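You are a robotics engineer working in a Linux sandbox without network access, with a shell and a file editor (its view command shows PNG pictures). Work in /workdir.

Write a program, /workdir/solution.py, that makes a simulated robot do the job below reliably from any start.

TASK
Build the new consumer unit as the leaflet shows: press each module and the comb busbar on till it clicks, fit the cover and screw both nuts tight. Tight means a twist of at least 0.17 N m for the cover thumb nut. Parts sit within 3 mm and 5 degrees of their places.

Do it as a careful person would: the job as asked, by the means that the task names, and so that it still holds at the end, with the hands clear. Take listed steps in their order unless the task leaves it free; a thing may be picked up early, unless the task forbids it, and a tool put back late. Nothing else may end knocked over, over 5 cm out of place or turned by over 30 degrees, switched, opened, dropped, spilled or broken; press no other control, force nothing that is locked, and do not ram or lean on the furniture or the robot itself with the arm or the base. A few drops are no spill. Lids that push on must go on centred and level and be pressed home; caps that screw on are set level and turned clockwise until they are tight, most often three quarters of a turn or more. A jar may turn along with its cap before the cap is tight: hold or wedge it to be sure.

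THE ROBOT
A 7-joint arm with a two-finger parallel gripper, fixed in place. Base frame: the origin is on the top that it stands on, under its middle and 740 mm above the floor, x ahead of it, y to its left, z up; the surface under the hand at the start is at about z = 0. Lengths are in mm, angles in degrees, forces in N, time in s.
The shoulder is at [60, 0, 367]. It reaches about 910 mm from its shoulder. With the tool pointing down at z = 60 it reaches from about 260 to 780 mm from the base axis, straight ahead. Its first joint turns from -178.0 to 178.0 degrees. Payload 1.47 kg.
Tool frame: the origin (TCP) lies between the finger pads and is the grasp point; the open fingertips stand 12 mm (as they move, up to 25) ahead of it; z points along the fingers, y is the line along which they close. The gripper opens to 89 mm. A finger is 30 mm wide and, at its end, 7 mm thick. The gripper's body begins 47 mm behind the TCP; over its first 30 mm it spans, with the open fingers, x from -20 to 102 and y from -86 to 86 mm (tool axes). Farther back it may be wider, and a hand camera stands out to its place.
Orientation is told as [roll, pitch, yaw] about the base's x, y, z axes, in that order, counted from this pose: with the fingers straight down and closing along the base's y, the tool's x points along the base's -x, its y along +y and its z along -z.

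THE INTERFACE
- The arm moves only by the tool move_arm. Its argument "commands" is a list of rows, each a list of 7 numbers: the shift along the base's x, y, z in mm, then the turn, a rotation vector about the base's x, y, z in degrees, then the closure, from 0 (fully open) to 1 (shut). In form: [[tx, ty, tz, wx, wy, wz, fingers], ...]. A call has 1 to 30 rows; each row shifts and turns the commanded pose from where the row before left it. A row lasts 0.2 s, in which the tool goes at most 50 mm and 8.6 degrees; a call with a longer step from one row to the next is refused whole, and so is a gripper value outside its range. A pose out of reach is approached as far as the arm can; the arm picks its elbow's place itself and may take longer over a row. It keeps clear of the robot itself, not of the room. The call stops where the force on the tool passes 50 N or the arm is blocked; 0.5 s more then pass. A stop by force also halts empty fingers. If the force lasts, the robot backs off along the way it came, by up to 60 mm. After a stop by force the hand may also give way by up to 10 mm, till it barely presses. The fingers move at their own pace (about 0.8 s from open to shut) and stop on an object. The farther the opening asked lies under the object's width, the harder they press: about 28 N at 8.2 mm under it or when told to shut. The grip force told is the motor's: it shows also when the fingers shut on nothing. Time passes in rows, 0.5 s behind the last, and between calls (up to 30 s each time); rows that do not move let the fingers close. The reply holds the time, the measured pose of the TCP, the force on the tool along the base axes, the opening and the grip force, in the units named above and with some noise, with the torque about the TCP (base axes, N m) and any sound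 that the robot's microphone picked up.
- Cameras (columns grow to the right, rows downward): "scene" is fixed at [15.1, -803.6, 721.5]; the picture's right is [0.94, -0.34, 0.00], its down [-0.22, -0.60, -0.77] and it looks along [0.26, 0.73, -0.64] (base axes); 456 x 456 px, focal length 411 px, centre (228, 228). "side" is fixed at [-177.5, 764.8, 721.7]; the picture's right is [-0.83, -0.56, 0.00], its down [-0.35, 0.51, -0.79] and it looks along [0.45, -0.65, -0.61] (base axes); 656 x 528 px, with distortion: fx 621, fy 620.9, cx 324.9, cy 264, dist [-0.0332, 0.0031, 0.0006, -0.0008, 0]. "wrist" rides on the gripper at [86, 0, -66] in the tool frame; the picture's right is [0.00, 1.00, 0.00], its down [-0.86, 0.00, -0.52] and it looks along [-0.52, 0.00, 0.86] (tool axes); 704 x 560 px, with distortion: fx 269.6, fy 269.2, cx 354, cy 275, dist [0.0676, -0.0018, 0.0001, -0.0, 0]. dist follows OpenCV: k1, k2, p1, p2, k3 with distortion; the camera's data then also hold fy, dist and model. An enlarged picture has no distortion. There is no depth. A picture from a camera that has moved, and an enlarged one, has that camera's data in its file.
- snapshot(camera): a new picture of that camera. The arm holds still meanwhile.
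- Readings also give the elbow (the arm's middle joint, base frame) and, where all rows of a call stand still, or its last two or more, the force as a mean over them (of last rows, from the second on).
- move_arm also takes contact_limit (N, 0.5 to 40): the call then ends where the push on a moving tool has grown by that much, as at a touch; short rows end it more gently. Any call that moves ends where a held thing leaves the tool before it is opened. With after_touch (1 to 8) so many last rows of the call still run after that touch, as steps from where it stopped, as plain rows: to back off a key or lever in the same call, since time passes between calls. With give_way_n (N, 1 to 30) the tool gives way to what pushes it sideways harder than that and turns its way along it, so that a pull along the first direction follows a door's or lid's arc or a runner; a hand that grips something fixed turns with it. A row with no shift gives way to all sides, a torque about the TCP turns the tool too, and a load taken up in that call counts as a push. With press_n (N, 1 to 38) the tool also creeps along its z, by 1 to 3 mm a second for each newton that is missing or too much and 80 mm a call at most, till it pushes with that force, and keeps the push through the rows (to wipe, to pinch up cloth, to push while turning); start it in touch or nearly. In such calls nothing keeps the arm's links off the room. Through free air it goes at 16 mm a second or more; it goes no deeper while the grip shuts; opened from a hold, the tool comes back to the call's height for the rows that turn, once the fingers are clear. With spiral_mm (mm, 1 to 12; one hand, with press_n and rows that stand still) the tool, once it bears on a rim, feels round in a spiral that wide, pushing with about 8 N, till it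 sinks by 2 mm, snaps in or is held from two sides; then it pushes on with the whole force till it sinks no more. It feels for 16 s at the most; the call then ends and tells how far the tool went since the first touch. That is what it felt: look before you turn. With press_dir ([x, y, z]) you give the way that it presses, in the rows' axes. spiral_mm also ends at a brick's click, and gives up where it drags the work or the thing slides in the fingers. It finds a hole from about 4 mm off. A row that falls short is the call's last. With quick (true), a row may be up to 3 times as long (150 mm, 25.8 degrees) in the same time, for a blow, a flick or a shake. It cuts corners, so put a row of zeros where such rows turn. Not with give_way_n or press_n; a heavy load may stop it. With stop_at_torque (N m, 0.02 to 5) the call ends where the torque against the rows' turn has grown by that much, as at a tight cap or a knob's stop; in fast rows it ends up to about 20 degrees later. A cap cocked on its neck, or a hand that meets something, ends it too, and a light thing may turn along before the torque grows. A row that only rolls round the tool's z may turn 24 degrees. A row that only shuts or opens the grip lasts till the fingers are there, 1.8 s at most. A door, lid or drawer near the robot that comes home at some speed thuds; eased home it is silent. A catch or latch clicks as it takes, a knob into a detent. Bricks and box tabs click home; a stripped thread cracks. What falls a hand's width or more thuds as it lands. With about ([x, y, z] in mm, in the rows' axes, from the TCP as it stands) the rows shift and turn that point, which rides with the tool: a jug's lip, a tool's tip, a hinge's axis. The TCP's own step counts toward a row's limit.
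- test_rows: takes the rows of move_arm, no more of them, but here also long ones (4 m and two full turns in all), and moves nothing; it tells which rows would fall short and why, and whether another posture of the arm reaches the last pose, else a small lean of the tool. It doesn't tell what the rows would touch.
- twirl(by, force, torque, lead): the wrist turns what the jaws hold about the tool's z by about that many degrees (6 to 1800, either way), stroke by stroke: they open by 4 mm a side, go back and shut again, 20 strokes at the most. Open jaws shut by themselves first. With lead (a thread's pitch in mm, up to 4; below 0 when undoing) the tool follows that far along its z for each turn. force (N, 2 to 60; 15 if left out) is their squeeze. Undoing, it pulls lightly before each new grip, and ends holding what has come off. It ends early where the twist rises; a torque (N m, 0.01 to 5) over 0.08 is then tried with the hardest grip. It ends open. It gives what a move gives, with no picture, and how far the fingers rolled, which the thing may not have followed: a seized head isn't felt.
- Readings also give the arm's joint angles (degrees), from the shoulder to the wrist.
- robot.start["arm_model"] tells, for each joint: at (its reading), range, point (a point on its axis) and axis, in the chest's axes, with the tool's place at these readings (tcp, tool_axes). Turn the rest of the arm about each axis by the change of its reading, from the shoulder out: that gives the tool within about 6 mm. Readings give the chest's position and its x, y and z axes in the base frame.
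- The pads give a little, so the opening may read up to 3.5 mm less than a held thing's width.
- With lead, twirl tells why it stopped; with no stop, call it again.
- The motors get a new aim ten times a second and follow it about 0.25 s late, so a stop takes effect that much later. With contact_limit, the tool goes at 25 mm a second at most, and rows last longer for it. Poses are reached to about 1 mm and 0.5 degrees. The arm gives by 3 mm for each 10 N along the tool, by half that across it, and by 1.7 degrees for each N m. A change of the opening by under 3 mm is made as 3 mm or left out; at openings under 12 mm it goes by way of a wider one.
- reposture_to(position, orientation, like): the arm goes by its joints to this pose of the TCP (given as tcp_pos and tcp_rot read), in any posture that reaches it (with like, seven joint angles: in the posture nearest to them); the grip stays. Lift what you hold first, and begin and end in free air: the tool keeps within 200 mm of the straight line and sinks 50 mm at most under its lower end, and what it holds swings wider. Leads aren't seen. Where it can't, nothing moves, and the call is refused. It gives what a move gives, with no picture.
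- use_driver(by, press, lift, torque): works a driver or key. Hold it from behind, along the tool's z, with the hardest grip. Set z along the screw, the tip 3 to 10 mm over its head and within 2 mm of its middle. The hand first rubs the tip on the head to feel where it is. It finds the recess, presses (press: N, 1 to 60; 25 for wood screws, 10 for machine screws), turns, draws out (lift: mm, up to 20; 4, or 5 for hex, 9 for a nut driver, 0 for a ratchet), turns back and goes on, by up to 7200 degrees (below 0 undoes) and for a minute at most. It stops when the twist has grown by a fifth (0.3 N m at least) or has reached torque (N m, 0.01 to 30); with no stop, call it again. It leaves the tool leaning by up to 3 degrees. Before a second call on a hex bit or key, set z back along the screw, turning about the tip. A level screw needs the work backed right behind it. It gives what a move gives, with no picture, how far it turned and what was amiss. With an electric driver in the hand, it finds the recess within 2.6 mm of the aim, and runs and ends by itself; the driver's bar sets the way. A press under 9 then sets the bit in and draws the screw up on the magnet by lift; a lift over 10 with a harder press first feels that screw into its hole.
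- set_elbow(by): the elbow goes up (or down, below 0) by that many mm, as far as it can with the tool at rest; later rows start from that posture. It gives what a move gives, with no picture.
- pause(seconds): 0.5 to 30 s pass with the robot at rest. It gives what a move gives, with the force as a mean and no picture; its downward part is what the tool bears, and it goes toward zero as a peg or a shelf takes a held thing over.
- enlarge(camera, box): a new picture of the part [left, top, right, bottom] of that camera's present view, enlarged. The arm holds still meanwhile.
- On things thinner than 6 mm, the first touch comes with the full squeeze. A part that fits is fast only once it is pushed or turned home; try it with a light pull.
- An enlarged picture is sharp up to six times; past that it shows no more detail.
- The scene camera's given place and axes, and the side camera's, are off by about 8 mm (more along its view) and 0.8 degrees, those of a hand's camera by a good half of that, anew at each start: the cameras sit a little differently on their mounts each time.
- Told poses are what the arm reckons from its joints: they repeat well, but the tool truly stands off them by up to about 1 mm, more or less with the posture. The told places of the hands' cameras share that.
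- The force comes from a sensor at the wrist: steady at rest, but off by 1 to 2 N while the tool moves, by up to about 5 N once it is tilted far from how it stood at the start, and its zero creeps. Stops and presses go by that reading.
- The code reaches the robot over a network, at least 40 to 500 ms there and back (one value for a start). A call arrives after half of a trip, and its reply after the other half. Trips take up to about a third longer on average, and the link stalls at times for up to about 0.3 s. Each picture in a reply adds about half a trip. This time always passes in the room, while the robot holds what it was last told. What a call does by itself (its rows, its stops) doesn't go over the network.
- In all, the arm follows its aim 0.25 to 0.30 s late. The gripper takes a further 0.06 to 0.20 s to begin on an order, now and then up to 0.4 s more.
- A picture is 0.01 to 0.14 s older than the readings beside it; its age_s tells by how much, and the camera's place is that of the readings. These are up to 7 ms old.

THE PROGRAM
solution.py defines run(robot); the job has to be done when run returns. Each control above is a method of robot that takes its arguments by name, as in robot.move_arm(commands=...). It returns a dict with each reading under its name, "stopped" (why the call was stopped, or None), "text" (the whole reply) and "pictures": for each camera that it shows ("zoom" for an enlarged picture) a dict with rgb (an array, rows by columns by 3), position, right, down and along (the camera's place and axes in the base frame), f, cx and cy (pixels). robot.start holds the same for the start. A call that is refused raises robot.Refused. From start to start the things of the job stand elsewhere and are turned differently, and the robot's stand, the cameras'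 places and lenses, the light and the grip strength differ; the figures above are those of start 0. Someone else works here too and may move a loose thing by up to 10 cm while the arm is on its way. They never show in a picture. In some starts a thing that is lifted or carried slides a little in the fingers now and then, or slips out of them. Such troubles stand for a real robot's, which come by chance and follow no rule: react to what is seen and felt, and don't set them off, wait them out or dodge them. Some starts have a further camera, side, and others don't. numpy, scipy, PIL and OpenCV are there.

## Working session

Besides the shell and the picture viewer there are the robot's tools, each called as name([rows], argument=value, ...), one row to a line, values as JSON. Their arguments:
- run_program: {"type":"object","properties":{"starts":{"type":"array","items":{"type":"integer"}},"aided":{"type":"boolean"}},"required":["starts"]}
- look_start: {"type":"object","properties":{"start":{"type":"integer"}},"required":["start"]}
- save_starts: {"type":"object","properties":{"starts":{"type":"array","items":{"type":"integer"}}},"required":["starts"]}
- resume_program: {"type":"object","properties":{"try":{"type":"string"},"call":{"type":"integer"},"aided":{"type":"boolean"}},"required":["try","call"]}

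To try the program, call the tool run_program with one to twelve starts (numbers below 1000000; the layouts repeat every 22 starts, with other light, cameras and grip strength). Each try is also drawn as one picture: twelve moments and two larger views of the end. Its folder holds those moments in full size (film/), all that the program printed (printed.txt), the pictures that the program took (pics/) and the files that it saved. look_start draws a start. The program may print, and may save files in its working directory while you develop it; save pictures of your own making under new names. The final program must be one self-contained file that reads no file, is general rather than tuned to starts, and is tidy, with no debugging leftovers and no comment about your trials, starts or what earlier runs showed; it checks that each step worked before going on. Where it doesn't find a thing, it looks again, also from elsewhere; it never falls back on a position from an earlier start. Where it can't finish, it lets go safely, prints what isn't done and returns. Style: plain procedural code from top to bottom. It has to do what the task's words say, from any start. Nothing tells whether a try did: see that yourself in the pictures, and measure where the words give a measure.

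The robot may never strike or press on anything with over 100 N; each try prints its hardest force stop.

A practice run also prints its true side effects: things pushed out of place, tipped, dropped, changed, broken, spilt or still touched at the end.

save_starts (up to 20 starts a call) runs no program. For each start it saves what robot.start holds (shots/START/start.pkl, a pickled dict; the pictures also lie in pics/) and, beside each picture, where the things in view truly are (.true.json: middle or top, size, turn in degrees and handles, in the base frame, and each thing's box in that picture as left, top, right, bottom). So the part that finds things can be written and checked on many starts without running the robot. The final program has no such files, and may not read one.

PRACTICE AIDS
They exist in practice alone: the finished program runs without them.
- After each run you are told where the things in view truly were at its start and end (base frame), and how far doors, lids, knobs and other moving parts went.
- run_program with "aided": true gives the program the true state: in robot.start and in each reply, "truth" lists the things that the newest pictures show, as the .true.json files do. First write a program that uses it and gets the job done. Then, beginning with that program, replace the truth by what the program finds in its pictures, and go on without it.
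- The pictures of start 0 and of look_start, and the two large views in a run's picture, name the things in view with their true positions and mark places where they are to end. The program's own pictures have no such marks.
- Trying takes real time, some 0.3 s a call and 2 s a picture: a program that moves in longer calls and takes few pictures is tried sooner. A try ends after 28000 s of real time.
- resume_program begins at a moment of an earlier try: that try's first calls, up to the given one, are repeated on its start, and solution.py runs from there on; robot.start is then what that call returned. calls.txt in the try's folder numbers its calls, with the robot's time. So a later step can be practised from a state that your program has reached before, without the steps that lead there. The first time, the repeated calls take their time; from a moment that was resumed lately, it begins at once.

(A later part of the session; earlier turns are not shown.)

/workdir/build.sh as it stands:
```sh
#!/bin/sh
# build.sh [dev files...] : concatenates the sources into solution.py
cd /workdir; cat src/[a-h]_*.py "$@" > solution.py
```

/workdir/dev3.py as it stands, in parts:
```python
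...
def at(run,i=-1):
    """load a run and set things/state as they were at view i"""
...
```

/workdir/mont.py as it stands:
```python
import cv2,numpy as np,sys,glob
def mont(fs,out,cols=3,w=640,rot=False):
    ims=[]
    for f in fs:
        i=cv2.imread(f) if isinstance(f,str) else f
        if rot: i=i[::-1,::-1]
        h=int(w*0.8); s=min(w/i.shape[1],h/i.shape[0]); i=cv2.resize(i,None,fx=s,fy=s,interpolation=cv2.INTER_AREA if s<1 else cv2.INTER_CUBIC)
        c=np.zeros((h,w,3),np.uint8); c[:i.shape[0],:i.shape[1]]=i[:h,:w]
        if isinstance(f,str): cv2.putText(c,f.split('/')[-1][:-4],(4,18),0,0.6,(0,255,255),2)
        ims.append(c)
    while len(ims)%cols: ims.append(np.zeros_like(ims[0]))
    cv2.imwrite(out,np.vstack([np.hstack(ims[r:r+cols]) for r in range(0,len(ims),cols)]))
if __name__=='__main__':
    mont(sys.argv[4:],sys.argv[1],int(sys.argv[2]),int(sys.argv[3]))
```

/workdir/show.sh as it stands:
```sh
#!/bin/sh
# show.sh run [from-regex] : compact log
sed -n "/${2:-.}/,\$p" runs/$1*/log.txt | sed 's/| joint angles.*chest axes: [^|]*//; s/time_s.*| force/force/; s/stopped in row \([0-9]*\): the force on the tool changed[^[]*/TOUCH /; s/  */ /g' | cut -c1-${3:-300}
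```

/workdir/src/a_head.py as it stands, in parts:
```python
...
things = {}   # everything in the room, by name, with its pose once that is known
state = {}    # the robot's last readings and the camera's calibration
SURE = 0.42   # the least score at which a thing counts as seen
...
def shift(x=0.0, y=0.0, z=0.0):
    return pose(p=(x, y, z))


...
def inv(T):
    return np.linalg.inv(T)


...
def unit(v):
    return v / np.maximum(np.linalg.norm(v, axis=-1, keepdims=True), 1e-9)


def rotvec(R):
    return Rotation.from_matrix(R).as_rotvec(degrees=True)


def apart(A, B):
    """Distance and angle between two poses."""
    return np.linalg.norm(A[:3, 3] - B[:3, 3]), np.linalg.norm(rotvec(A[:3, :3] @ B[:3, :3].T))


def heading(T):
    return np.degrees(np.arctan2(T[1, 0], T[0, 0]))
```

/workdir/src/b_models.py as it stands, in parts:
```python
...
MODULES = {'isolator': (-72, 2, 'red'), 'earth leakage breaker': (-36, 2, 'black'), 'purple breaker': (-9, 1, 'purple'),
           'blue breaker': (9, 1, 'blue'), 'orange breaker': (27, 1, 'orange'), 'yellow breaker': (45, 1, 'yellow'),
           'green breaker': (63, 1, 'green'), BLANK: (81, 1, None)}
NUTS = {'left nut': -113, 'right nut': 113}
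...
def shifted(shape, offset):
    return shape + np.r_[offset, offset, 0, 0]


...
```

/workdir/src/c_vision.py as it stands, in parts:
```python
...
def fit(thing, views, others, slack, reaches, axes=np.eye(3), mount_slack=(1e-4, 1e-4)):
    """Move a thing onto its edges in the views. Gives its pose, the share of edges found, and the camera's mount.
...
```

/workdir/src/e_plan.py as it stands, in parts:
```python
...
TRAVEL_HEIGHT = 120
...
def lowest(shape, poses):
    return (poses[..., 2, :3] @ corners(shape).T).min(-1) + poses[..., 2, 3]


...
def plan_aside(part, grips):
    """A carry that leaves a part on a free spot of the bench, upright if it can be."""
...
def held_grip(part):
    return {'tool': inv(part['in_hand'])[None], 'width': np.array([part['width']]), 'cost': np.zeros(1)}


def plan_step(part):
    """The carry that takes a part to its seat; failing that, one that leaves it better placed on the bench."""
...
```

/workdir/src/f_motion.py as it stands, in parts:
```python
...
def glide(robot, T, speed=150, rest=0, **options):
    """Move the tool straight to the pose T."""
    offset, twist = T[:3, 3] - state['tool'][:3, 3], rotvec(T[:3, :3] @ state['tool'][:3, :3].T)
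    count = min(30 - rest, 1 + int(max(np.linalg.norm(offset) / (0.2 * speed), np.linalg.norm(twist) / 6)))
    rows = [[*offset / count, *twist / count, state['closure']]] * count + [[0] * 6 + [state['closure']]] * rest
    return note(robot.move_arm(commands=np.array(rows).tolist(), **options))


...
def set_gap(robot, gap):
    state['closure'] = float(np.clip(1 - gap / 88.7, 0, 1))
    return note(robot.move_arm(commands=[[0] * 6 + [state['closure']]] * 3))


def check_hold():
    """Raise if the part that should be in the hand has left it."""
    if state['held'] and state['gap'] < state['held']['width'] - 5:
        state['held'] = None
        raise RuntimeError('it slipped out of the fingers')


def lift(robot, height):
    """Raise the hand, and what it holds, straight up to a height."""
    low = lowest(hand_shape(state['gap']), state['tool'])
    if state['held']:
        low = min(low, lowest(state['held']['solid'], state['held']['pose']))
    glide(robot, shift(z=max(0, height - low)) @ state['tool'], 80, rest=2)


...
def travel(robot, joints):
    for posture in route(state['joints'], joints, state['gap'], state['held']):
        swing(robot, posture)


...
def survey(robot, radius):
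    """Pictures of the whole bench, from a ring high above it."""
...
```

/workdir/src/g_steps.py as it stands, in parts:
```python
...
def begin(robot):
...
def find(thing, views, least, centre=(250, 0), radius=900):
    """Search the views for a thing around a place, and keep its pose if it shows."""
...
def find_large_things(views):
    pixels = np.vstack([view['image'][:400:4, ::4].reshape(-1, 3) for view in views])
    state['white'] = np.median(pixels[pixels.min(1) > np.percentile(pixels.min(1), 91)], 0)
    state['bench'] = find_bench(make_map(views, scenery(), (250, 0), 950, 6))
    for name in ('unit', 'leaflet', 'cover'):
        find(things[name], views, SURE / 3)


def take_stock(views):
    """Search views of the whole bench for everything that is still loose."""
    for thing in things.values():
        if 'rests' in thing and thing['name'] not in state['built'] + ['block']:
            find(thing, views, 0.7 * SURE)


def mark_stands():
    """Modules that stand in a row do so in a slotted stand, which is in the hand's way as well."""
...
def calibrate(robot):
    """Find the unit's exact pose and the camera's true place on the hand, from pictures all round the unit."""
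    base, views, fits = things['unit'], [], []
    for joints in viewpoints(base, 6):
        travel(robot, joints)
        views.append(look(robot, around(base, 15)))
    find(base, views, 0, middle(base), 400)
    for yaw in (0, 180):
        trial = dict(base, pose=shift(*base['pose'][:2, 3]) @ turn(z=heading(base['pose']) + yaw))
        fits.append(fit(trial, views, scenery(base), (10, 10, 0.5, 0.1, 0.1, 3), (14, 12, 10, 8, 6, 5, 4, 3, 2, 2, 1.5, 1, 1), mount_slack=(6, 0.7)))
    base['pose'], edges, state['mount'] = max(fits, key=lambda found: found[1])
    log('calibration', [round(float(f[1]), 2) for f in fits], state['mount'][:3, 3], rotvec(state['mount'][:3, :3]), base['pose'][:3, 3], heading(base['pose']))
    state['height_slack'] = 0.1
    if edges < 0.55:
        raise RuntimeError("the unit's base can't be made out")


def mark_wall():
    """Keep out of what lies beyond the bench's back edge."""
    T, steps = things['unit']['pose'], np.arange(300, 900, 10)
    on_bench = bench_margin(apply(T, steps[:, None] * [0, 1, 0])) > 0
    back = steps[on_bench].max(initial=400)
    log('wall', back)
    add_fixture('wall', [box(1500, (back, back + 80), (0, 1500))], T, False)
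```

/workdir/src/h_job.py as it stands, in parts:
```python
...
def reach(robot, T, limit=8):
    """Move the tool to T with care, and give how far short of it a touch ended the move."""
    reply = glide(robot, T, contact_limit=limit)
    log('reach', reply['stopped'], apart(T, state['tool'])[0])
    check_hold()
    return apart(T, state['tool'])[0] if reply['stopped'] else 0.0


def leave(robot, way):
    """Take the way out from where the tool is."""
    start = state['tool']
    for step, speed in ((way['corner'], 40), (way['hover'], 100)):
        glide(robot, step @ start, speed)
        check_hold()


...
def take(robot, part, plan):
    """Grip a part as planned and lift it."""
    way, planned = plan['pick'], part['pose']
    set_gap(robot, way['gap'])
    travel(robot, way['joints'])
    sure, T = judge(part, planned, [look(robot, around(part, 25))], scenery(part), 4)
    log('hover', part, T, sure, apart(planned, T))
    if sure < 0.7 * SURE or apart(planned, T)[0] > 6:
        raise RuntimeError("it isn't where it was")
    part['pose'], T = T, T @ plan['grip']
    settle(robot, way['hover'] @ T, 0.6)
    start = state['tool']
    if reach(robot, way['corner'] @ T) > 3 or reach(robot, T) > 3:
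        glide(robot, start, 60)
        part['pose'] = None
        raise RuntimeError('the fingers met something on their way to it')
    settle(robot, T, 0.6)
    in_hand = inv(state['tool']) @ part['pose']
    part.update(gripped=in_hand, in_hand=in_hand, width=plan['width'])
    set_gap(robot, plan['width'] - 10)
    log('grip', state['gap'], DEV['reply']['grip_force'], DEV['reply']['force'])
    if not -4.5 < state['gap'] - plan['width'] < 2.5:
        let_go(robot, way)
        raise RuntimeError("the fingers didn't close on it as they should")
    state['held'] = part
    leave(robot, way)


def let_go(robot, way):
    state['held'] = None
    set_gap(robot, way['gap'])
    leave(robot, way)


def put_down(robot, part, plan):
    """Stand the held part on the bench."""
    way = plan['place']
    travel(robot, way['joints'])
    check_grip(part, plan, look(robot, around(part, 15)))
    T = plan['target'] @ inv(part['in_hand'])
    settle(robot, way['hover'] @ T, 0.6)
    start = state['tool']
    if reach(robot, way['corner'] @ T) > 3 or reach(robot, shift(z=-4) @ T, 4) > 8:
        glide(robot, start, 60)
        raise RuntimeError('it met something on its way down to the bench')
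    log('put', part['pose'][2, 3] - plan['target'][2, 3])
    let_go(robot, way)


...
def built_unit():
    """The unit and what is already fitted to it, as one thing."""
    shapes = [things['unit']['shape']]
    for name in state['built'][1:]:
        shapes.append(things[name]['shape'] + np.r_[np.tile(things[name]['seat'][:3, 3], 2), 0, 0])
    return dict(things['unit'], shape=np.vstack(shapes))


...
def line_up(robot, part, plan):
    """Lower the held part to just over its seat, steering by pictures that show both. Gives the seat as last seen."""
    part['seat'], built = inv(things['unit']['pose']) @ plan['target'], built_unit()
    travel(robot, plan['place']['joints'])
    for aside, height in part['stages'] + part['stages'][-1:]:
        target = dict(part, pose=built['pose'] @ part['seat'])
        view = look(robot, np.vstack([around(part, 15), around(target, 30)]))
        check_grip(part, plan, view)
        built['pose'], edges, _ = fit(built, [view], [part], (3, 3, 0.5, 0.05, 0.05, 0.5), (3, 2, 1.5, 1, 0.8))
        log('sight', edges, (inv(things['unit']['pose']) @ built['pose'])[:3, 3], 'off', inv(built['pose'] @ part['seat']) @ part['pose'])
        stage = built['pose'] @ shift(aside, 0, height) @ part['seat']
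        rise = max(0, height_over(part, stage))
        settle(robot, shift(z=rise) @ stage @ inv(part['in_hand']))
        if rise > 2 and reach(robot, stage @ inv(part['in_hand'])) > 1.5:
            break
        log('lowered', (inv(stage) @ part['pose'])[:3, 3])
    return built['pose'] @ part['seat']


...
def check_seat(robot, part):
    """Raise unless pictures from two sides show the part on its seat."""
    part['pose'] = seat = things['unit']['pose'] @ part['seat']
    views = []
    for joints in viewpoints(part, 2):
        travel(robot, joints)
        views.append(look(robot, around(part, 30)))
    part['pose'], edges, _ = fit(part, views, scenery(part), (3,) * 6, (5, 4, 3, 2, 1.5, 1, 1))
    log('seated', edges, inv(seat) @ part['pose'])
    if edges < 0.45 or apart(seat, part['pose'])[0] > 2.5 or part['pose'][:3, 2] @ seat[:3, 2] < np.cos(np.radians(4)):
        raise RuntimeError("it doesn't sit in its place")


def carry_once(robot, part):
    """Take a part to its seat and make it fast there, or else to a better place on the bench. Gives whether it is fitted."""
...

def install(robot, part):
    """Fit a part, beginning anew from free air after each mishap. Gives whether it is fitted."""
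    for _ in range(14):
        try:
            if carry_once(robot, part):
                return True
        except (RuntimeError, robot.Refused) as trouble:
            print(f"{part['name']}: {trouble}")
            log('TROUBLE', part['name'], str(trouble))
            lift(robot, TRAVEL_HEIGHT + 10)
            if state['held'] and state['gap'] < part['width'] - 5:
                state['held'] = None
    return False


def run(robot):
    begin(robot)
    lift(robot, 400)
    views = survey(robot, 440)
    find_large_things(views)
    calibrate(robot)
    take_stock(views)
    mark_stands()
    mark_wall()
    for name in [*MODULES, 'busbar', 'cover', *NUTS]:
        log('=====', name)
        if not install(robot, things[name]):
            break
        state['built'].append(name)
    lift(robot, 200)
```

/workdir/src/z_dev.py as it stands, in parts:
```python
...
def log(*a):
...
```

```bash
cd /workdir; python3 - <<'E'
def sub(f,a,b,n=1):
    s=open(f).read(); assert s.count(a)>=1,(f,a); open(f,'w').write(s.replace(a,b) if n==0 else s.replace(a,b,n))
f='src/h_job.py'
sub(f,'''    """Move the tool to T with care, and give how far short of it a touch ended the move."""
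    reply = glide(robot, T, contact_limit=limit)
    log('reach', reply['stopped'], apart(T, state['tool'])[0])
    check_hold()
    return apart(T, state['tool'])[0] if reply['stopped'] else 0.0
''','''    """Move the tool to T with care. Gives how far short of it a touch, or the arm's reach, ended the move."""
    reply = glide(robot, T, contact_limit=limit)
    short = apart(T, state['tool'])[0]
    log('reach', reply['stopped'] or ('SHORT' if short > 3 else None), short)
    check_hold()
    return short if reply['stopped'] or short > 3 else 0.0


def approach(robot, ways, kind):
    """Go to the upper end of the bare or the laden way, and give that way."""
    state['tried'] = ways['posture']
    travel(robot, ways[kind]['joints'])
    return ways[kind]
''')
sub(f,'''    way, planned = plan['pick'], part['pose']
    set_gap(robot, way['gap'])
    travel(robot, way['joints'])
''','''    ways, planned = plan['pick'], part['pose']
    set_gap(robot, ways['gap'])
    way = approach(robot, ways, 'bare')
''')
sub(f,'''        glide(robot, start, 60)
        part['pose'] = None
        raise RuntimeError('the fingers met something on their way to it')''','''        glide(robot, start, 60)
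        raise RuntimeError("the fingers didn't get down to it")''')
sub(f,'''        let_go(robot, way)
        raise RuntimeError("the fingers didn't close on it as they should")
    state['held'] = part
    leave(robot, way)


def let_go(robot, way):
    state['held'] = None
    set_gap(robot, way['gap'])
    leave(robot, way)
''','''        let_go(robot, ways)
        raise RuntimeError("the fingers didn't close on it as they should")
    state['held'] = part
    leave(robot, ways['laden'])


def let_go(robot, ways):
    state['held'] = None
    set_gap(robot, ways['gap'])
    leave(robot, ways['bare'])
''')
sub(f,'''    way = plan['place']
    travel(robot, way['joints'])
''','''    way = approach(robot, plan['place'], 'laden')
''')
sub(f,'''plan['target'][2, 3])
    let_go(robot, way)''','''plan['target'][2, 3])
    let_go(robot, plan['place'])''')
sub(f,"    travel(robot, plan['place']['joints'])\n","    approach(robot, plan['place'], 'laden')\n")
sub(f,'''    shapes = [things['unit']['shape']]
    for name in state['built'][1:]:
        shapes.append(things[name]['shape'] + np.r_[np.tile(things[name]['seat'][:3, 3], 2), 0, 0])
    return dict(things['unit'], shape=np.vstack(shapes))
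''','''    fitted = [shifted(things[name]['shape'], things[name]['seat'][:3, 3]) for name in state['built'][1:]]
    return dict(things['unit'], shape=np.vstack([things['unit']['shape'], *fitted]))
''')
sub(f,'''    log('seated', edges, inv(seat) @ part['pose'])
    if edges < 0.45 or apart(seat, part['pose'])[0] > 2.5 or part['pose'][:3, 2] @ seat[:3, 2] < np.cos(np.radians(4)):
''','''    off = inv(things['unit']['pose']) @ part['pose'] - part['seat']
    log('seated', edges, inv(seat) @ part['pose'])
    if edges < 0.45 or (np.abs(off[:3, 3]) > (2.2, 2.8, 3.8)).any() or np.linalg.norm(off[:3, 2]) > np.radians(4):
''')
s=open(f).read(); a=s.index('def install(')
s=s[:a]+'''def install(robot, part):
    """Fit a part. After a mishap begin anew from free air, and in another posture if that comes nearly as easy."""
    state.update(shunned=[], tried=state['joints'])
    for _ in range(14):
        try:
            if carry_once(robot, part):
                state['built'].append(part['name'])
                return
        except (RuntimeError, robot.Refused) as trouble:
            print(f"{part['name']}: {trouble}")
            log('TROUBLE', part['name'], str(trouble))
            state['shunned'].append(state['tried'])
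            lift(robot, TRAVEL_HEIGHT + 10)
            if state['held'] and state['gap'] < part['width'] - 5:
                state['held'] = None
    raise RuntimeError(f"the {part['name']} can't be fitted")


def put_away(robot, part):
    """Stand the held part on a free spot; failing that, lower it where it is till it rests, and let it go."""
    try:
        plan = plan_aside(part, held_grip(part))
        if plan:
            put_down(robot, part, plan)
    except (RuntimeError, robot.Refused) as trouble:
        print(f"{part['name']}: {trouble}")
    if state['held']:
        glide(robot, shift(z=-5 - lowest(part['solid'], part['pose'])) @ state['tool'], contact_limit=4)
        state['held'] = None
        set_gap(robot, part['width'] + 10)


def run(robot):
    order = [*MODULES, 'busbar', 'cover', *NUTS]
    begin(robot)
    try:
        explore(robot)
        for name in order:
            log('=====', name)
            install(robot, things[name])
    except (RuntimeError, robot.Refused) as trouble:
        print(f"Stopped, since {trouble}. Not fitted: {', '.join(name for name in order if name not in state['built'])}.")
        if state['held']:
            put_away(robot, state['held'])
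    lift(robot, 200)
'''
open(f,'w').write(s)
f='src/g_steps.py'
sub(f,'''    """Find the unit's exact pose and the camera's true place on the hand, from pictures all round the unit."""''',
'''    """Find the unit's exact pose and the camera's true place on the hand, from pictures all round it. Gives whether they fit."""''')
sub(f,'''    base['pose'], edges, state['mount'] = max(fits, key=lambda found: found[1])
    log('calibration', [round(float(f[1]), 2) for f in fits], state['mount'][:3, 3], rotvec(state['mount'][:3, :3]), base['pose'][:3, 3], heading(base['pose']))
    state['height_slack'] = 0.1
    if edges < 0.55:
        raise RuntimeError("the unit's base can't be made out")
''','''    T, edges, mount = max(fits, key=lambda found: found[1])
    log('calibration', [round(float(f[1]), 2) for f in fits], mount[:3, 3], rotvec(mount[:3, :3]), T[:3, 3], heading(T))
    if edges > 0.55:
        base['pose'], state['mount'], state['height_slack'] = T, mount, 0.1
    return edges > 0.55
''')
sub(f,'''    for name in ('unit', 'leaflet', 'cover'):
        find(things[name], views, SURE / 3)
''','''    large = [things[name] for name in ('unit', 'leaflet', 'cover')]
    for thing in large:
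        thing['pose'] = None
    for thing in large:
        find(thing, views, SURE / 3)
''')
s=open(f).read().rstrip('\n')+'''


def explore(robot):
    """Find everything on the bench; look again from elsewhere while the unit can't be made out."""
    lift(robot, 400)
    for radius in (440, 330, 520):
        views = survey(robot, radius)
        find_large_things(views)
        if things['unit']['pose'] is not None and calibrate(robot):
            break
    else:
        raise RuntimeError("the unit's base can't be made out")
    take_stock(views)
    mark_stands()
    mark_wall()
    if things['block']['pose'] is None:
        find(things['block'], views, 0.5)


'''
open(f,'w').write(s)
E
grep -h calibration runs/019*/log.txt runs/020*/log.txt | cut -d' ' -f4-; ./build.sh src/z_dev.py; python3 -c "import solution"
```

```text
calibration [0.81, 0.64] [-1.8  2.5  3. ] [-0.   0.3  0.3] [ 310.2 -149.6    0.2] -89.87
calibration [0.75, 0.59] [-1.9 -0.7 -5.3] [ 0.2  0.2 -0.1] [310.2 -49.9   0.1] -89.65
calibration [0.79, 0.64] [ 2.5  5.7 -2.8] [0.  0.3 0.3] [309.6 100.4   0.3] -90.21
calibration [0.8, 0.61] [-1.7  3.3  4.5] [0.  0.2 0. ] [310.2 -49.6   0.1] -89.77
calibration [0.78, 0.61] [ 2.   2.7 -5.2] [0.1 0.1 0.2] [ 219.  -218.9   -0.1] -134.91
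calibration [0.81, 0.65] [ 1.5 -5.7 -1.7] [0.2 0.1 0.4] [ 309.8 -199.7    0. ] -89.76
calibration [0.76, 0.58] [-1.1  1.3 -0.8] [-0.   0.3 -0.2] [310.3 200.4  -0.1] -90.09
calibration [0.77, 0.6] [ 2.1  3.  -2.2] [-0.1  0.4  0.3] [309.8 299.3   0.3] -89.89
calibration [0.7, 0.42] [ 5.2 -2.5 -5.7] [0.4 0.1 0.5] [259.5 -49.9   0. ] -90.09
calibration [0.81, 0.65] [-2.2  5.  -5.7] [ 0.2  0.3 -0.1] [ 309.9 -149.9   -0.1] -89.76
calibration [0.77, 0.6] [-2.9  5.   0.3] [-0.3  0.1 -0. ] [ 219.5 -219.     0.1] -135.08
calibration [0.78, 0.58] [ 2.4 -0.1  1.6] [-0.2 -0.2 -0.8] [309.2   0.8  -0.1] -89.91
calibration [0.73, 0.59] [ 1.2  5.9 -1.2] [0.1 0.3 0.4] [ 289.8 -148.5   -0.1] -134.80
calibration [0.77, 0.6] [ 1.2 -1.6  1.6] [ 0.4 -0.1 -0.2] [308.8 299.3   0.3] -89.93
```

run_program(starts=[102,121,118,103,104,105,106,107,108,109,110], aided=true)

```text
start 102: the program ran to its end; ended at 1719 s after 651 calls; force stops 0; side effects: none; picture: runs/022_start102/film.png
truly, at the start (base frame, mm): consumer unit cover middle [432.0, 294.0, 41.0], turned 115.0 degrees; red isolator switch middle [213.0, 428.0, 18.0], turned -93.0 degrees; earth leakage breaker middle [406.0, -514.0, 18.0], turned 167.0 degrees; purple toggle breaker middle [216.0, -272.0, 46.0], turned -87.0 degrees; blue toggle breaker middle [169.0, 142.0, 46.0], turned -80.0 degrees; orange toggle breaker middle [224.0, -425.0, 46.0], turned -87.0 degrees; yellow toggle breaker middle [141.0, 292.0, 46.0], turned -80.0 degrees; green toggle breaker middle [218.0, -317.0, 46.0], turned -87.0 degrees; grey blanking module middle [375.0, 40.0, 33.0], turned -14.0 degrees; comb busbar middle [350.0, -300.0, 19.0], turned -92.0 degrees; cover thumb nut middle [41.0, -364.0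, 11.0], turned -16.0 degrees; cover thumb nut middle [385.0, -414.0, 11.0], turned 46.0 degrees; consumer unit leaflet middle [529.0, -190.0, 133.0], turned -91.0 degrees
truly, at the end (base frame, mm): consumer unit cover middle [260.0, -49.0, 67.0], turned -90.0 degrees; red isolator switch middle [260.0, 22.0, 67.0], turned -90.0 degrees; earth leakage breaker middle [260.0, -14.0, 67.0], turned -90.0 degrees; purple toggle breaker middle [260.0, -41.0, 67.0], turned -90.0 degrees; blue toggle breaker middle [260.0, -59.0, 67.0], turned -90.0 degrees; orange toggle breaker middle [260.0, -77.0, 67.0], turned -89.0 degrees; yellow toggle breaker middle [260.0, -95.0, 67.0], turned -90.0 degrees; green toggle breaker middle [260.0, -113.0, 67.0], turned -90.0 degrees; grey blanking module middle [260.0, -131.0, 62.0], turned -90.0 degrees; comb busbar middle [220.0, -68.0, 79.0], turned -90.0 degrees; cover thumb nut middle [260.0, -163.0, 104.0], turned 0.0 degrees; cover thumb nut middle [260.0, 63.0, 104.0], turned 175.0 degrees; slotted stand middle [220.0, -348.0, 11.0], turned -87.0 degrees; grooved block middle [350.0, -300.0, 8.0], turned -92.0 degrees; consumer unit leaflet middle [529.0, -190.0, 133.0], turned -91.0 degrees
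blue breaker: it has moved in the fingers
[644 v131 1719s] cpu 165.26 built 12

start 121: the program ran to its end; ended at 1339 s after 732 calls; force stops 0; side effects: none; picture: runs/022_start121/film.png
truly, at the start (base frame, mm): consumer unit cover middle [473.0, 704.0, 41.0], turned 104.0 degrees; red isolator switch middle [146.0, 565.0, 46.0], turned -58.0 degrees; earth leakage breaker middle [167.0, -104.0, 18.0], turned -96.0 degrees; purple toggle breaker middle [246.0, 100.0, 46.0], turned -86.0 degrees; blue toggle breaker middle [198.0, 481.0, 46.0], turned -58.0 degrees; orange toggle breaker middle [257.0, -52.0, 46.0], turned -86.0 degrees; yellow toggle breaker middle [117.0, 611.0, 46.0], turned -58.0 degrees; green toggle breaker middle [249.0, 55.0, 46.0], turned -86.0 degrees; grey blanking module middle [188.0, 734.0, 9.0], turned -18.0 degrees; comb busbar middle [395.0, -78.0, 8.0], turned 34.0 degrees; cover thumb nut middle [430.0, 264.0, 11.0], turned 14.0 degrees; cover thumb nut middle [404.0, -157.0, 11.0], turned -136.0 degrees; consumer unit leaflet middle [589.0, 254.0, 133.0], turned -81.0 degrees; grooved block middle [370.0, 50.0, 8.0], turned -90.0 degrees
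truly, at the end (base frame, mm): consumer unit cover middle [473.0, 704.0, 41.0], turned 104.0 degrees; red isolator switch middle [310.0, 372.0, 67.0], turned -90.0 degrees; earth leakage breaker middle [310.0, 336.0, 67.0], turned -90.0 degrees; purple toggle breaker middle [310.0, 309.0, 67.0], turned -90.0 degrees; blue toggle breaker middle [310.0, 291.0, 67.0], turned -90.0 degrees; orange toggle breaker middle [310.0, 273.0, 67.0], turned -90.0 degrees; yellow toggle breaker middle [310.0, 255.0, 67.0], turned -90.0 degrees; green toggle breaker middle [310.0, 237.0, 67.0], turned -90.0 degrees; grey blanking module middle [60.0, 381.0, 9.0], turned -150.0 degrees; comb busbar middle [395.0, -78.0, 8.0], turned 34.0 degrees; cover thumb nut middle [430.0, 264.0, 11.0], turned 14.0 degrees; cover thumb nut middle [404.0, -157.0, 11.0], turned -136.0 degrees; slotted stand middle [158.0, 546.0, 11.0], turned -58.0 degrees; slotted stand middle [251.0, 24.0, 11.0], turned -86.0 degrees
Stopped, since the blanking module can't be fitted. Not fitted: blanking module, busbar, cover, left nut, right nut.
[725 v135 1339s] cpu 187.83 built 7

start 118: the program ran to its end; ended at 1463 s after 556 calls; force stops 0; side effects: none; picture: runs/022_start118/film.png
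truly, at the start (base frame, mm): consumer unit cover middle [592.0, -108.0, 41.0], turned -135.0 degrees; red isolator switch middle [385.0, 87.0, 46.0], turned -162.0 degrees; earth leakage breaker middle [-31.0, -598.0, 18.0], turned -111.0 degrees; purple toggle breaker middle [52.0, -330.0, 46.0], turned -133.0 degrees; blue toggle breaker middle [291.0, 58.0, 46.0], turned -162.0 degrees; orange toggle breaker middle [-53.0, -442.0, 46.0], turned -133.0 degrees; yellow toggle breaker middle [437.0, 104.0, 46.0], turned -162.0 degrees; green toggle breaker middle [21.0, -363.0, 46.0], turned -133.0 degrees; grey blanking module middle [334.0, 71.0, 41.0], turned -162.0 degrees; comb busbar middle [92.0, -471.0, 19.0], turned -128.0 degrees; cover thumb nut middle [290.0, -333.0, 11.0], turned -54.0 degrees; cover thumb nut middle [-100.0, -281.0, 11.0], turned 156.0 degrees; consumer unit leaflet middle [326.0, -503.0, 133.0], turned -141.0 degrees; grooved block middle [92.0, -471.0, 8.0], turned -128.0 degrees; slotted stand middle [0.0, -386.0, 11.0], turned -133.0 degrees
truly, at the end (base frame, mm): consumer unit cover middle [219.0, -220.0, 67.0], turned -135.0 degrees; red isolator switch middle [270.0, -168.0, 67.0], turned -135.0 degrees; earth leakage breaker middle [245.0, -194.0, 67.0], turned -135.0 degrees; purple toggle breaker middle [226.0, -213.0, 67.0], turned -135.0 degrees; blue toggle breaker middle [213.0, -226.0, 67.0], turned -135.0 degrees; orange toggle breaker middle [200.0, -238.0, 67.0], turned -135.0 degrees; yellow toggle breaker middle [187.0, -251.0, 67.0], turned -135.0 degrees; green toggle breaker middle [175.0, -264.0, 67.0], turned -135.0 degrees; grey blanking module middle [162.0, -277.0, 62.0], turned -135.0 degrees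; comb busbar middle [178.0, -204.0, 79.0], turned -135.0 degrees; cover thumb nut middle [139.0, -299.0, 104.0], turned -111.0 degrees; cover thumb nut middle [299.0, -139.0, 104.0], turned -41.0 degrees; slotted stand middle [0.0, -386.0, 11.0], turned -133.0 degrees; grooved block middle [92.0, -471.0, 8.0], turned -128.0 degrees; consumer unit leaflet middle [326.0, -503.0, 133.0], turned -141.0 degrees
earth leakage breaker: the fingers didn't close on it as they should
[556 v116 1463s] cpu 149.34 built 12

start 103: the simulator could not run this start; take another

start 104: the simulator could not run this start; take another

start 105: the simulator could not run this start; take another

start 106: the program ran to its end; ended at 1423 s after 644 calls; force stops 0; side effects: none; picture: runs/022_start106/film.png
truly, at the start (base frame, mm): consumer unit cover middle [806.0, 121.0, 41.0], turned -33.0 degrees; red isolator switch middle [558.0, 325.0, 46.0], turned -157.0 degrees; earth leakage breaker middle [192.0, -281.0, 18.0], turned 33.0 degrees; purple toggle breaker middle [312.0, -41.0, 46.0], turned -135.0 degrees; blue toggle breaker middle [467.0, 286.0, 46.0], turned -157.0 degrees; orange toggle breaker middle [204.0, -150.0, 46.0], turned -135.0 degrees; yellow toggle breaker middle [608.0, 346.0, 46.0], turned -157.0 degrees; green toggle breaker middle [280.0, -73.0, 46.0], turned -135.0 degrees; grey blanking module middle [703.0, 439.0, 9.0], turned -136.0 degrees; comb busbar middle [324.0, -373.0, 8.0], turned -22.0 degrees; cover thumb nut middle [455.0, -153.0, 11.0], turned -51.0 degrees; cover thumb nut middle [181.0, -26.0, 11.0], turned -29.0 degrees; grooved block middle [368.0, -156.0, 8.0], turned -135.0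 degrees; consumer unit leaflet middle [636.0, -199.0, 133.0], turned -132.0 degrees; slotted stand middle [538.0, 316.0, 11.0], turned -157.0 degrees; slotted stand middle [258.0, -96.0, 11.0], turned -135.0 degrees
truly, at the end (base frame, mm): consumer unit cover middle [502.0, 63.0, 67.0], turned -135.0 degrees; red isolator switch middle [553.0, 114.0, 67.0], turned -135.0 degrees; earth leakage breaker middle [528.0, 89.0, 67.0], turned -135.0 degrees; purple toggle breaker middle [508.0, 70.0, 67.0], turned -135.0 degrees; blue toggle breaker middle [496.0, 57.0, 67.0], turned -135.0 degrees; orange toggle breaker middle [483.0, 44.0, 67.0], turned -135.0 degrees; yellow toggle breaker middle [470.0, 32.0, 67.0], turned -135.0 degrees; green toggle breaker middle [458.0, 19.0, 67.0], turned -135.0 degrees; grey blanking module middle [445.0, 6.0, 62.0], turned -135.0 degrees; comb busbar middle [461.0, 79.0, 79.0], turned -135.0 degrees; cover thumb nut middle [582.0, 143.0, 104.0], turned -18.0 degrees; cover thumb nut middle [422.0, -16.0, 104.0], turned 19.0 degrees; consumer unit leaflet middle [636.0, -199.0, 133.0], turned -132.0 degrees; grooved block middle [368.0, -156.0, 8.0], turned -135.0 degrees; slotted stand middle [258.0, -95.0, 11.0], turned -135.0 degrees; slotted stand middle [537.0, 316.0, 11.0], turned -157.0 degrees
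blanking module: it didn't click
[641 v133 1423s] cpu 162.98 built 12

start 107: the program ran to its end; ended at 1716 s after 812 calls; force stops 0; side effects: none; picture: runs/022_start107/film.png
truly, at the start (base frame, mm): consumer unit cover middle [548.0, 182.0, 41.0], turned 76.0 degrees; red isolator switch middle [239.0, 103.0, 46.0], turned -88.0 degrees; earth leakage breaker middle [254.0, -666.0, 18.0], turned -75.0 degrees; purple toggle breaker middle [124.0, -362.0, 46.0], turned -72.0 degrees; blue toggle breaker middle [242.0, 4.0, 46.0], turned -88.0 degrees; orange toggle breaker middle [171.0, -507.0, 46.0], turned -72.0 degrees; yellow toggle breaker middle [238.0, 157.0, 46.0], turned -88.0 degrees; green toggle breaker middle [138.0, -405.0, 46.0], turned -72.0 degrees; grey blanking module middle [360.0, 160.0, 9.0], turned -60.0 degrees; comb busbar middle [438.0, -325.0, 8.0], turned 88.0 degrees; cover thumb nut middle [420.0, -596.0, 11.0], turned -11.0 degrees; cover thumb nut middle [376.0, -676.0, 11.0], turned -150.0 degrees; consumer unit leaflet middle [578.0, -373.0, 133.0], turned -96.0 degrees; slotted stand middle [240.0, 80.0, 11.0], turned -88.0 degrees
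truly, at the end (base frame, mm): consumer unit cover middle [310.0, -199.0, 67.0], turned -90.0 degrees; red isolator switch middle [310.0, -128.0, 67.0], turned -90.0 degrees; earth leakage breaker middle [310.0, -164.0, 67.0], turned -90.0 degrees; purple toggle breaker middle [310.0, -191.0, 67.0], turned -90.0 degrees; blue toggle breaker middle [310.0, -209.0, 67.0], turned -90.0 degrees; orange toggle breaker middle [310.0, -227.0, 67.0], turned -90.0 degrees; yellow toggle breaker middle [310.0, -245.0, 67.0], turned -90.0 degrees; green toggle breaker middle [310.0, -263.0, 67.0], turned -90.0 degrees; grey blanking module middle [310.0, -281.0, 62.0], turned -90.0 degrees; comb busbar middle [270.0, -218.0, 79.0], turned -90.0 degrees; cover thumb nut middle [310.0, -87.0, 104.0], turned -74.0 degrees; cover thumb nut middle [331.0, -460.0, 11.0], turned -75.0 degrees; grooved block middle [374.0, -456.0, 8.0], turned -90.0 degrees; slotted stand middle [147.0, -435.0, 11.0], turned -72.0 degrees; consumer unit leaflet middle [578.0, -373.0, 133.0], turned -96.0 degrees
earth leakage breaker: it met something on its way down to the bench
earth leakage breaker: it met something on its way down to the bench
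earth leakage breaker: it met something on its way down to the bench
blanking module: it didn't click
right nut: the fingers didn't get down to it
right nut: the fingers didn't get down to it
right nut: the fingers didn't get down to it
right nut: the fingers didn't get down to it
right nut: the fingers didn't get down to it
right nut: the fingers didn't get down to it
right nut: the fingers didn't get down to it
right nut: the fingers didn't get down to it
right nut: the fingers didn't get down to it
right nut: the fingers didn't get down to it
right nut: the fingers didn't get down to it
right nut: the fingers didn't get down to it
right nut: the fingers didn't get down to it
Stopped, since the right nut can't be fitted. Not fitted: right nut.
[808 v176 1716s] cpu 181.56 built 11

start 108: the simulator could not run this start; take another

start 109: the program did not end by itself; ended at 53 s after 31 calls; force stops 0; side effects: none; picture: runs/022_start109/film.png
truly, at the start (base frame, mm): consumer unit cover middle [545.0, 95.0, 41.0], turned -8.0 degrees; red isolator switch middle [315.0, 330.0, 18.0], turned 147.0 degrees; earth leakage breaker middle [392.0, -671.0, 18.0], turned 10.0 degrees; purple toggle breaker middle [144.0, -375.0, 46.0], turned -72.0 degrees; blue toggle breaker middle [239.0, 48.0, 46.0], turned -92.0 degrees; orange toggle breaker middle [191.0, -521.0, 46.0], turned -72.0 degrees; yellow toggle breaker middle [244.0, 201.0, 46.0], turned -92.0 degrees; green toggle breaker middle [158.0, -418.0, 46.0], turned -72.0 degrees; grey blanking module middle [241.0, 93.0, 41.0], turned -92.0 degrees; comb busbar middle [307.0, -450.0, 8.0], turned 106.0 degrees; cover thumb nut middle [440.0, -376.0, 11.0],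 turned -128.0 degrees; cover thumb nut middle [448.0, -519.0, 11.0], turned -13.0 degrees; consumer unit leaflet middle [601.0, -301.0, 133.0], turned -83.0 degrees; grooved block middle [370.0, -400.0, 8.0], turned -90.0 degrees
truly, at the end (base frame, mm): consumer unit cover middle [545.0, 95.0, 41.0], turned -8.0 degrees; red isolator switch middle [315.0, 330.0, 18.0], turned 147.0 degrees; earth leakage breaker middle [392.0, -671.0, 18.0], turned 10.0 degrees; purple toggle breaker middle [144.0, -375.0, 46.0], turned -72.0 degrees; blue toggle breaker middle [239.0, 48.0, 46.0], turned -92.0 degrees; orange toggle breaker middle [191.0, -521.0, 46.0], turned -72.0 degrees; yellow toggle breaker middle [244.0, 201.0, 46.0], turned -92.0 degrees; green toggle breaker middle [158.0, -418.0, 46.0], turned -72.0 degrees; grey blanking module middle [241.0, 93.0, 41.0], turned -92.0 degrees; comb busbar middle [307.0, -450.0, 8.0], turned 106.0 degrees; cover thumb nut middle [440.0, -376.0, 11.0], turned -128.0 degrees; cover thumb nut middle [448.0, -519.0, 11.0], turned -13.0 degrees; consumer unit leaflet middle [601.0, -301.0, 133.0], turned -83.0 degrees; grooved block middle [370.0, -400.0, 8.0], turned -90.0 degrees; slotted stand middle [242.0, 125.0, 11.0], turned -92.0 degrees

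start 110: the program ran to its end; ended at 1478 s after 599 calls; force stops 0; side effects: none; picture: runs/022_start110/film.png
truly, at the start (base frame, mm): consumer unit cover middle [438.0, 399.0, 41.0], turned -131.0 degrees; red isolator switch middle [402.0, 190.0, 18.0], turned -21.0 degrees; earth leakage breaker middle [250.0, -319.0, 46.0], turned -92.0 degrees; purple toggle breaker middle [253.0, -220.0, 46.0], turned -92.0 degrees; blue toggle breaker middle [206.0, 234.0, 46.0], turned -71.0 degrees; orange toggle breaker middle [248.0, -373.0, 46.0], turned -92.0 degrees; yellow toggle breaker middle [157.0, 379.0, 46.0], turned -71.0 degrees; green toggle breaker middle [252.0, -265.0, 46.0], turned -92.0 degrees; grey blanking module middle [436.0, 5.0, 33.0], turned 175.0 degrees; comb busbar middle [501.0, -359.0, 8.0], turned -179.0 degrees; cover thumb nut middle [278.0, -488.0, 11.0], turned -137.0 degrees; cover thumb nut middle [154.0, -150.0, 11.0], turned 131.0 degrees; grooved block middle [370.0, -250.0, 8.0], turned -90.0 degrees; slotted stand middle [251.0, -296.0, 11.0], turned -92.0 degrees; consumer unit leaflet middle [582.0, -90.0, 133.0], turned -91.0 degrees
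truly, at the end (base frame, mm): consumer unit cover middle [310.0, 0.0, 67.0], turned -90.0 degrees; red isolator switch middle [310.0, 72.0, 67.0], turned -90.0 degrees; earth leakage breaker middle [310.0, 36.0, 67.0], turned -90.0 degrees; purple toggle breaker middle [310.0, 9.0, 67.0], turned -90.0 degrees; blue toggle breaker middle [310.0, -9.0, 67.0], turned -90.0 degrees; orange toggle breaker middle [310.0, -27.0, 67.0], turned -90.0 degrees; yellow toggle breaker middle [310.0, -45.0, 67.0], turned -90.0 degrees; green toggle breaker middle [310.0, -63.0, 67.0], turned -90.0 degrees; grey blanking module middle [310.0, -81.0, 62.0], turned -90.0 degrees; comb busbar middle [270.0, -18.0, 79.0], turned -90.0 degrees; cover thumb nut middle [310.0, 113.0, 104.0], turned -46.0 degrees; cover thumb nut middle [310.0, -113.0, 104.0], turned 62.0 degrees; grooved block middle [370.0, -250.0, 8.0], turned -90.0 degrees; slotted stand middle [251.0, -296.0, 11.0], turned -92.0 degrees; consumer unit leaflet middle [582.0, -90.0, 133.0], turned -91.0 degrees
blanking module: it caught on its way down to its seat
[599 v131 1478s] cpu 158.99 built 12
```

```bash
cd /workdir; ls runs/022_start109; cat runs/022_start109/printed.txt | tail; tail -3 runs/022_start109/calls.txt; ls -d runs/022*; df -h /workdir | tail -1; free -m; dmesg 2>/dev/null | tail -5
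```

```text
calls.txt
film
film.png
pics
printed.txt
solution.py
29 48.3 s enlarge
30 52.5 s reposture_to
31 52.6 s enlarge
runs/022_start102
runs/022_start103
runs/022_start104
runs/022_start105
runs/022_start106
runs/022_start107
runs/022_start108
runs/022_start109
runs/022_start110
runs/022_start118
runs/022_start121
/dev/vda        252G  4.8G   77G   6% /
               total        used        free      shared  buff/cache   available
Mem:            3984         294        3774          13          78        3690
Swap:              0           0           0
```

```bash
cd /workdir; ./show.sh 022_start121 '===== blank' 150 | grep -E 'plan|find' | head -14; ./show.sh 022_start107 . 150 | grep -E 'block|wall'; ./show.sh 022_start107 '===== right' 150 | head -36;  ./show.sh 022_start107 '===== earth' 150 | head -32
```

```text
[402 v81 724s] find blanking [187. 733.1 8.7] yaw -89 up [-1. -0. 0.] 0.78
[402 v81 724s] plan False 45.90 65.90 [-20.2 -42. 22.9] [1. 0. 0.] [ 76.5 408.5 8.8]
[423 v85 770s] find blanking [ 59.5 379.1 8.9] yaw -133 up [-1. -0. 0.] 0.82
[423 v85 770s] plan False 45.90 65.90 [-21.7 36.5 22.9] [ 1. 0.3 -0. ] [ 88.5 396.4 8.8]
[445 v89 812s] find blanking [ 59.1 379.9 8.8] yaw -49 up [1. 0. 0.] 0.82
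[445 v89 812s] plan False 45.90 65.90 [-21.7 36.5 22.9] [ 1. 0.3 -0. ] [ 88.5 396.4 8.8]
[465 v93 853s] find blanking [ 59.1 379.7 8.8] yaw -14 up [1. 0. 0.] 0.83
[465 v93 853s] plan False 45.90 65.90 [-21.7 36.5 22.9] [ 1. 0.3 -0. ] [ 88.5 396.4 8.8]
[492 v97 902s] find blanking [ 59.1 380.3 8.8] yaw -48 up [1. 0. 0.] 0.83
[492 v97 902s] plan False 45.90 65.90 [-21.7 36.5 22.9] [ 1. 0.3 -0. ] [ 88.5 396.4 8.8]
[513 v101 943s] find blanking [ 59.7 379.8 8.8] yaw -12 up [1. 0. 0.] 0.82
[513 v101 943s] plan False 45.90 65.90 [-21.7 36.5 22.9] [ 1. 0.3 -0. ] [ 88.5 396.4 8.8]
[537 v105 988s] find blanking [ 59. 380.7 8.8] yaw -20 up [1. 0. 0.] 0.83
[537 v105 988s] plan False 45.90 65.90 [-21.7 36.5 22.9] [ 1. 0.3 -0. ] [ 88.5 396.4 8.8]
[31 v13 56s] wall 430
[31 v13 56s] find block None 0.00
[592 v125 1276s] ===== right nut
[597 v127 1285s] find right nu [ 375.8 -675.9 10.1] yaw 135 up [0. 0. 1.] 0.54
[601 v129 1294s] find right nu [ 375.9 -676. 10.1] yaw 135 up [0. 0. 1.] 0.49
[601 v129 1294s] plan False 25.00 45.00 [ 5.1 0. 34.8] [-0.3 0. -1. ] [ 330. -460. 0.]
[604 v130 1300s] hover right nu [ 376. -676. 10.1] yaw 135 up [0. 0. 1.] 0.69 [0.1 0. ]
[611 v130 1314s] grip 24.10 25.00 [-0.5, 0.0, 0.7]
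[615 v131 1321s] in hand 0.96 [-1.2 -0.7 0.3] [-0. 0. 0.]
[619 v131 1330s] reach TOUCH 7.71
[619 v131 1330s] put 3.67
[626 v133 1341s] find right nu [ 330.8 -459.9 10.1] yaw -108 up [-0. 0. 1.] 0.61
[630 v135 1348s] find right nu [ 330.9 -460. 10.1] yaw 150 up [-0. -0. 1.] 0.61
[630 v135 1348s] plan True 25.00 45.00 [ 0. 0. 35.5] [ 0. 0. -1.] [ 310.4 -312.9 92.6]
[633 v136 1354s] hover right nu [ 331.1 -460.5 10.1] yaw 150 up [-0. -0. 1.] 0.78 [0.5 0. ]
[635 v136 1361s] reach SHORT 4.00
[636 v136 1364s] TROUBLE right nut the fingers didn't get down to it
[641 v138 1372s] find right nu [ 330.9 -459.9 10.1] yaw 82 up [-0. -0. 1.] 0.67
[641 v138 1372s] plan True 25.00 45.00 [ 0. 0. 35.5] [ 0. 0. -1.] [ 310.4 -312.9 92.6]
[644 v139 1377s] hover right nu [ 330.5 -460.3 10.1] yaw 82 up [-0. -0. 1.] 0.65 [0.6 0. ]
[647 v139 1385s] reach SHORT 3.78
[648 v139 1388s] TROUBLE right nut the fingers didn't get down to it
[653 v141 1396s] find right nu [ 331. -459.8 10.1] yaw 125 up [-0. -0. 1.] 0.58
[657 v143 1404s] find right nu [ 330.9 -459.9 10. ] yaw 94 up [-0. -0. 1.] 0.58
[657 v143 1404s] plan True 25.00 45.00 [ 0. 0. 35.5] [ 0. 0. -1.] [ 310.4 -312.9 92.6]
[660 v144 1410s] hover right nu [ 331. -459.9 10. ] yaw 94 up [-0. -0. 1.] 0.60 [0.1 0. ]
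[662 v144 1417s] reach SHORT 4.11
[663 v144 1420s] TROUBLE right nut the fingers didn't get down to it
[668 v146 1428s] find right nu [ 331. -459.8 10. ] yaw 94 up [-0. -0. 1.] 0.59
[672 v148 1436s] find right nu [ 331. -459.8 10. ] yaw 94 up [-0. -0. 1.] 0.59
[672 v148 1436s] plan True 25.00 45.00 [ 0. 0. 35.5] [ 0. 0. -1.] [ 310.4 -312.9 92.6]
[675 v149 1442s] hover right nu [ 331.3 -460.5 10. ] yaw 94 up [-0. -0. 1.] 0.68 [0.8 0. ]
[680 v149 1453s] reach SHORT 4.42
[681 v149 1456s] TROUBLE right nut the fingers didn't get down to it
[686 v151 1463s] find right nu [ 330.6 -460.3 10.1] yaw 147 up [-0. 0. 1.] 0.68
[686 v151 1463s] plan True 25.00 45.00 [ 0. 0. 35.5] [ 0. 0. -1.] [ 310.4 -312.9 92.6]
[689 v152 1469s] hover right nu [ 331.2 -459.9 10.1] yaw 147 up [-0. -0. 1.] 0.62 [0.8 0. ]
[695 v152 1481s] reach TOUCH 4.38
[80 v21 152s] ===== earth leakage breaker
[85 v23 162s] find earth le [ 253.4 -666.5 17.8] yaw -142 up [ 1. -0. 0.] 0.58
[89 v25 173s] find earth le [ 253.4 -666.5 17.8] yaw -139 up [ 1. -0. 0.] 0.63
[89 v25 173s] plan False 45.00 65.00 [19.3 0. 75.7] [-0.7 -0. -0.7] [ 330.1 -490.1 0. ]
[92 v26 184s] hover earth le [ 253.2 -666.3 17.8] yaw -134 up [ 1. -0. 0.] 0.83 [0.3 0.1]
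[96 v26 194s] grip 45.20 25.10 [-0.1, 0.9, 1.1]
[101 v27 203s] in hand 0.91 [ 0.7 -0. -1.3] [ 0.1 0. -0.1]
[103 v27 209s] reach TOUCH 20.43
[104 v27 212s] TROUBLE earth leakage breaker it met something on its way down to the bench
[106 v28 214s] in hand 0.91 [-1. -0.2 0.5] [ 0. -0.1 0. ]
[106 v28 214s] plan False 45.00 65.00 [19.2 -0.1 75.3] [-0.7 -0. -0.7] [ 330.1 -490.1 0. ]
[108 v29 216s] in hand 0.90 [ 0.9 -0.4 -0. ] [ 0.2 0.2 -0.3]
[112 v29 226s] reach TOUCH 20.08
[113 v29 229s] TROUBLE earth leakage breaker it met something on its way down to the bench
[115 v30 230s] in hand 0.95 [-0.6 0.1 -0.2] [-0.1 0. 0.1]
[115 v30 230s] plan False 45.00 65.00 [18.9 -0.3 75.4] [-0.7 -0. -0.7] [ 329.9 -489.9 0. ]
[118 v31 236s] loose 0.47 0.51
[118 v31 236s] in hand 0.47 [-0.4 0.4 0.5] [-0.2 -0.3 0.1]
[121 v31 246s] reach TOUCH 20.08
[122 v31 248s] TROUBLE earth leakage breaker it met something on its way down to the bench
[124 v32 250s] loose 0.50 0.49
[124 v32 250s] in hand 0.50 [ 0.2 -0.2 -0. ] [ 0. 0.2 -0.2]
[124 v32 250s] plan False 45.00 65.00 [19.4 -0.2 75.5] [-0.7 -0. -0.7] [509.9 -39.9 0. ]
[127 v33 257s] loose 0.74 0.73
[127 v33 257s] in hand 0.74 [0.2 0. 0.1] [-0.1 0. 0.1]
[129 v33 265s] reach TOUCH 4.07
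[129 v33 265s] put 0.01
[136 v35 278s] find earth le [510.5 -39.5 37. ] yaw 30 up [-0. 0. 1.] 0.77
[136 v35 278s] plan True 45.00 65.00 [ 8.5 0. 72.2] [ 0. 0. -1.] [ 310. -163.9 29.2]
[139 v36 288s] hover earth le [510.4 -39.3 37. ] yaw 30 up [-0. -0. 1.] 0.66 [0.1 0.2]
[146 v36 303s] grip 45.20 25.00 [-0.6, 0.3, 0.9]
[150 v37 309s] in hand 0.88 [-0.5 0.3 -0.3] [-0.1 -0.1 -0.3]
```

```bash
cd /workdir; cat > t1.py <<'E'
from dev3 import *
import resource, tracemalloc
rss=lambda: resource.getrusage(0).ru_maxrss//1024
print('import',rss())
V,t=at('022_start107',14); S=V[:8]; del V; print('load',rss())
log=lambda *a:None
tracemalloc.start()
def peak(n): print(n,rss(),[x>>20 for x in tracemalloc.get_traced_memory()]); tracemalloc.reset_peak()
find_large_things(S); peak('large')
for n in ('isolator','blanking module','busbar','left nut','block'):
    things[n]['pose']=None; find(things[n],S,0.3); peak(n)
plan_step(things['isolator']); peak('plan')
plan_aside(things['isolator'],things['isolator']['grips']); peak('aside')
E
python3 t1.py; cat runs/022_start103/printed.txt | tail -3; ls runs/022_start10[3458]
```

```text
import 89
load 183
find unit [ 310.3 -199.6   51.4] yaw -90 up [0. 0. 1.] 0.6
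find leaflet [ 559.1 -371.   132.7] yaw -96 up [-0.   0.9  0.5] 0.8
find cover [548.6 182.3  40.8] yaw 77 up [0. 0. 1.] 0.74
large 338 [180, 214]
find isolator [239.3 103.7  44.8] yaw -88 up [-0.  0.  1.] 0.64
isolator 430 [184, 289]
find blanking [360.1 161.3   8.7] yaw -148 up [-1. -0.  0.] 0.88
blanking module 430 [189, 277]
find busbar [ 437.9 -324.2    7.6] yaw 88 up [-0.   0.5  0.9] 0.75
busbar 430 [202, 258]
find left nut [ 421.  -595.2   10.1] yaw -105 up [0. 0. 1.] 0.62
left nut 430 [202, 283]
find block None 0.0
block 430 [217, 276]
plan 431 [217, 218]
aside 431 [217, 225]
runs/022_start103:
pics
printed.txt
solution.py

runs/022_start104:
pics
printed.txt
solution.py

runs/022_start105:
pics
printed.txt
solution.py

runs/022_start108:
pics
printed.txt
solution.py
```

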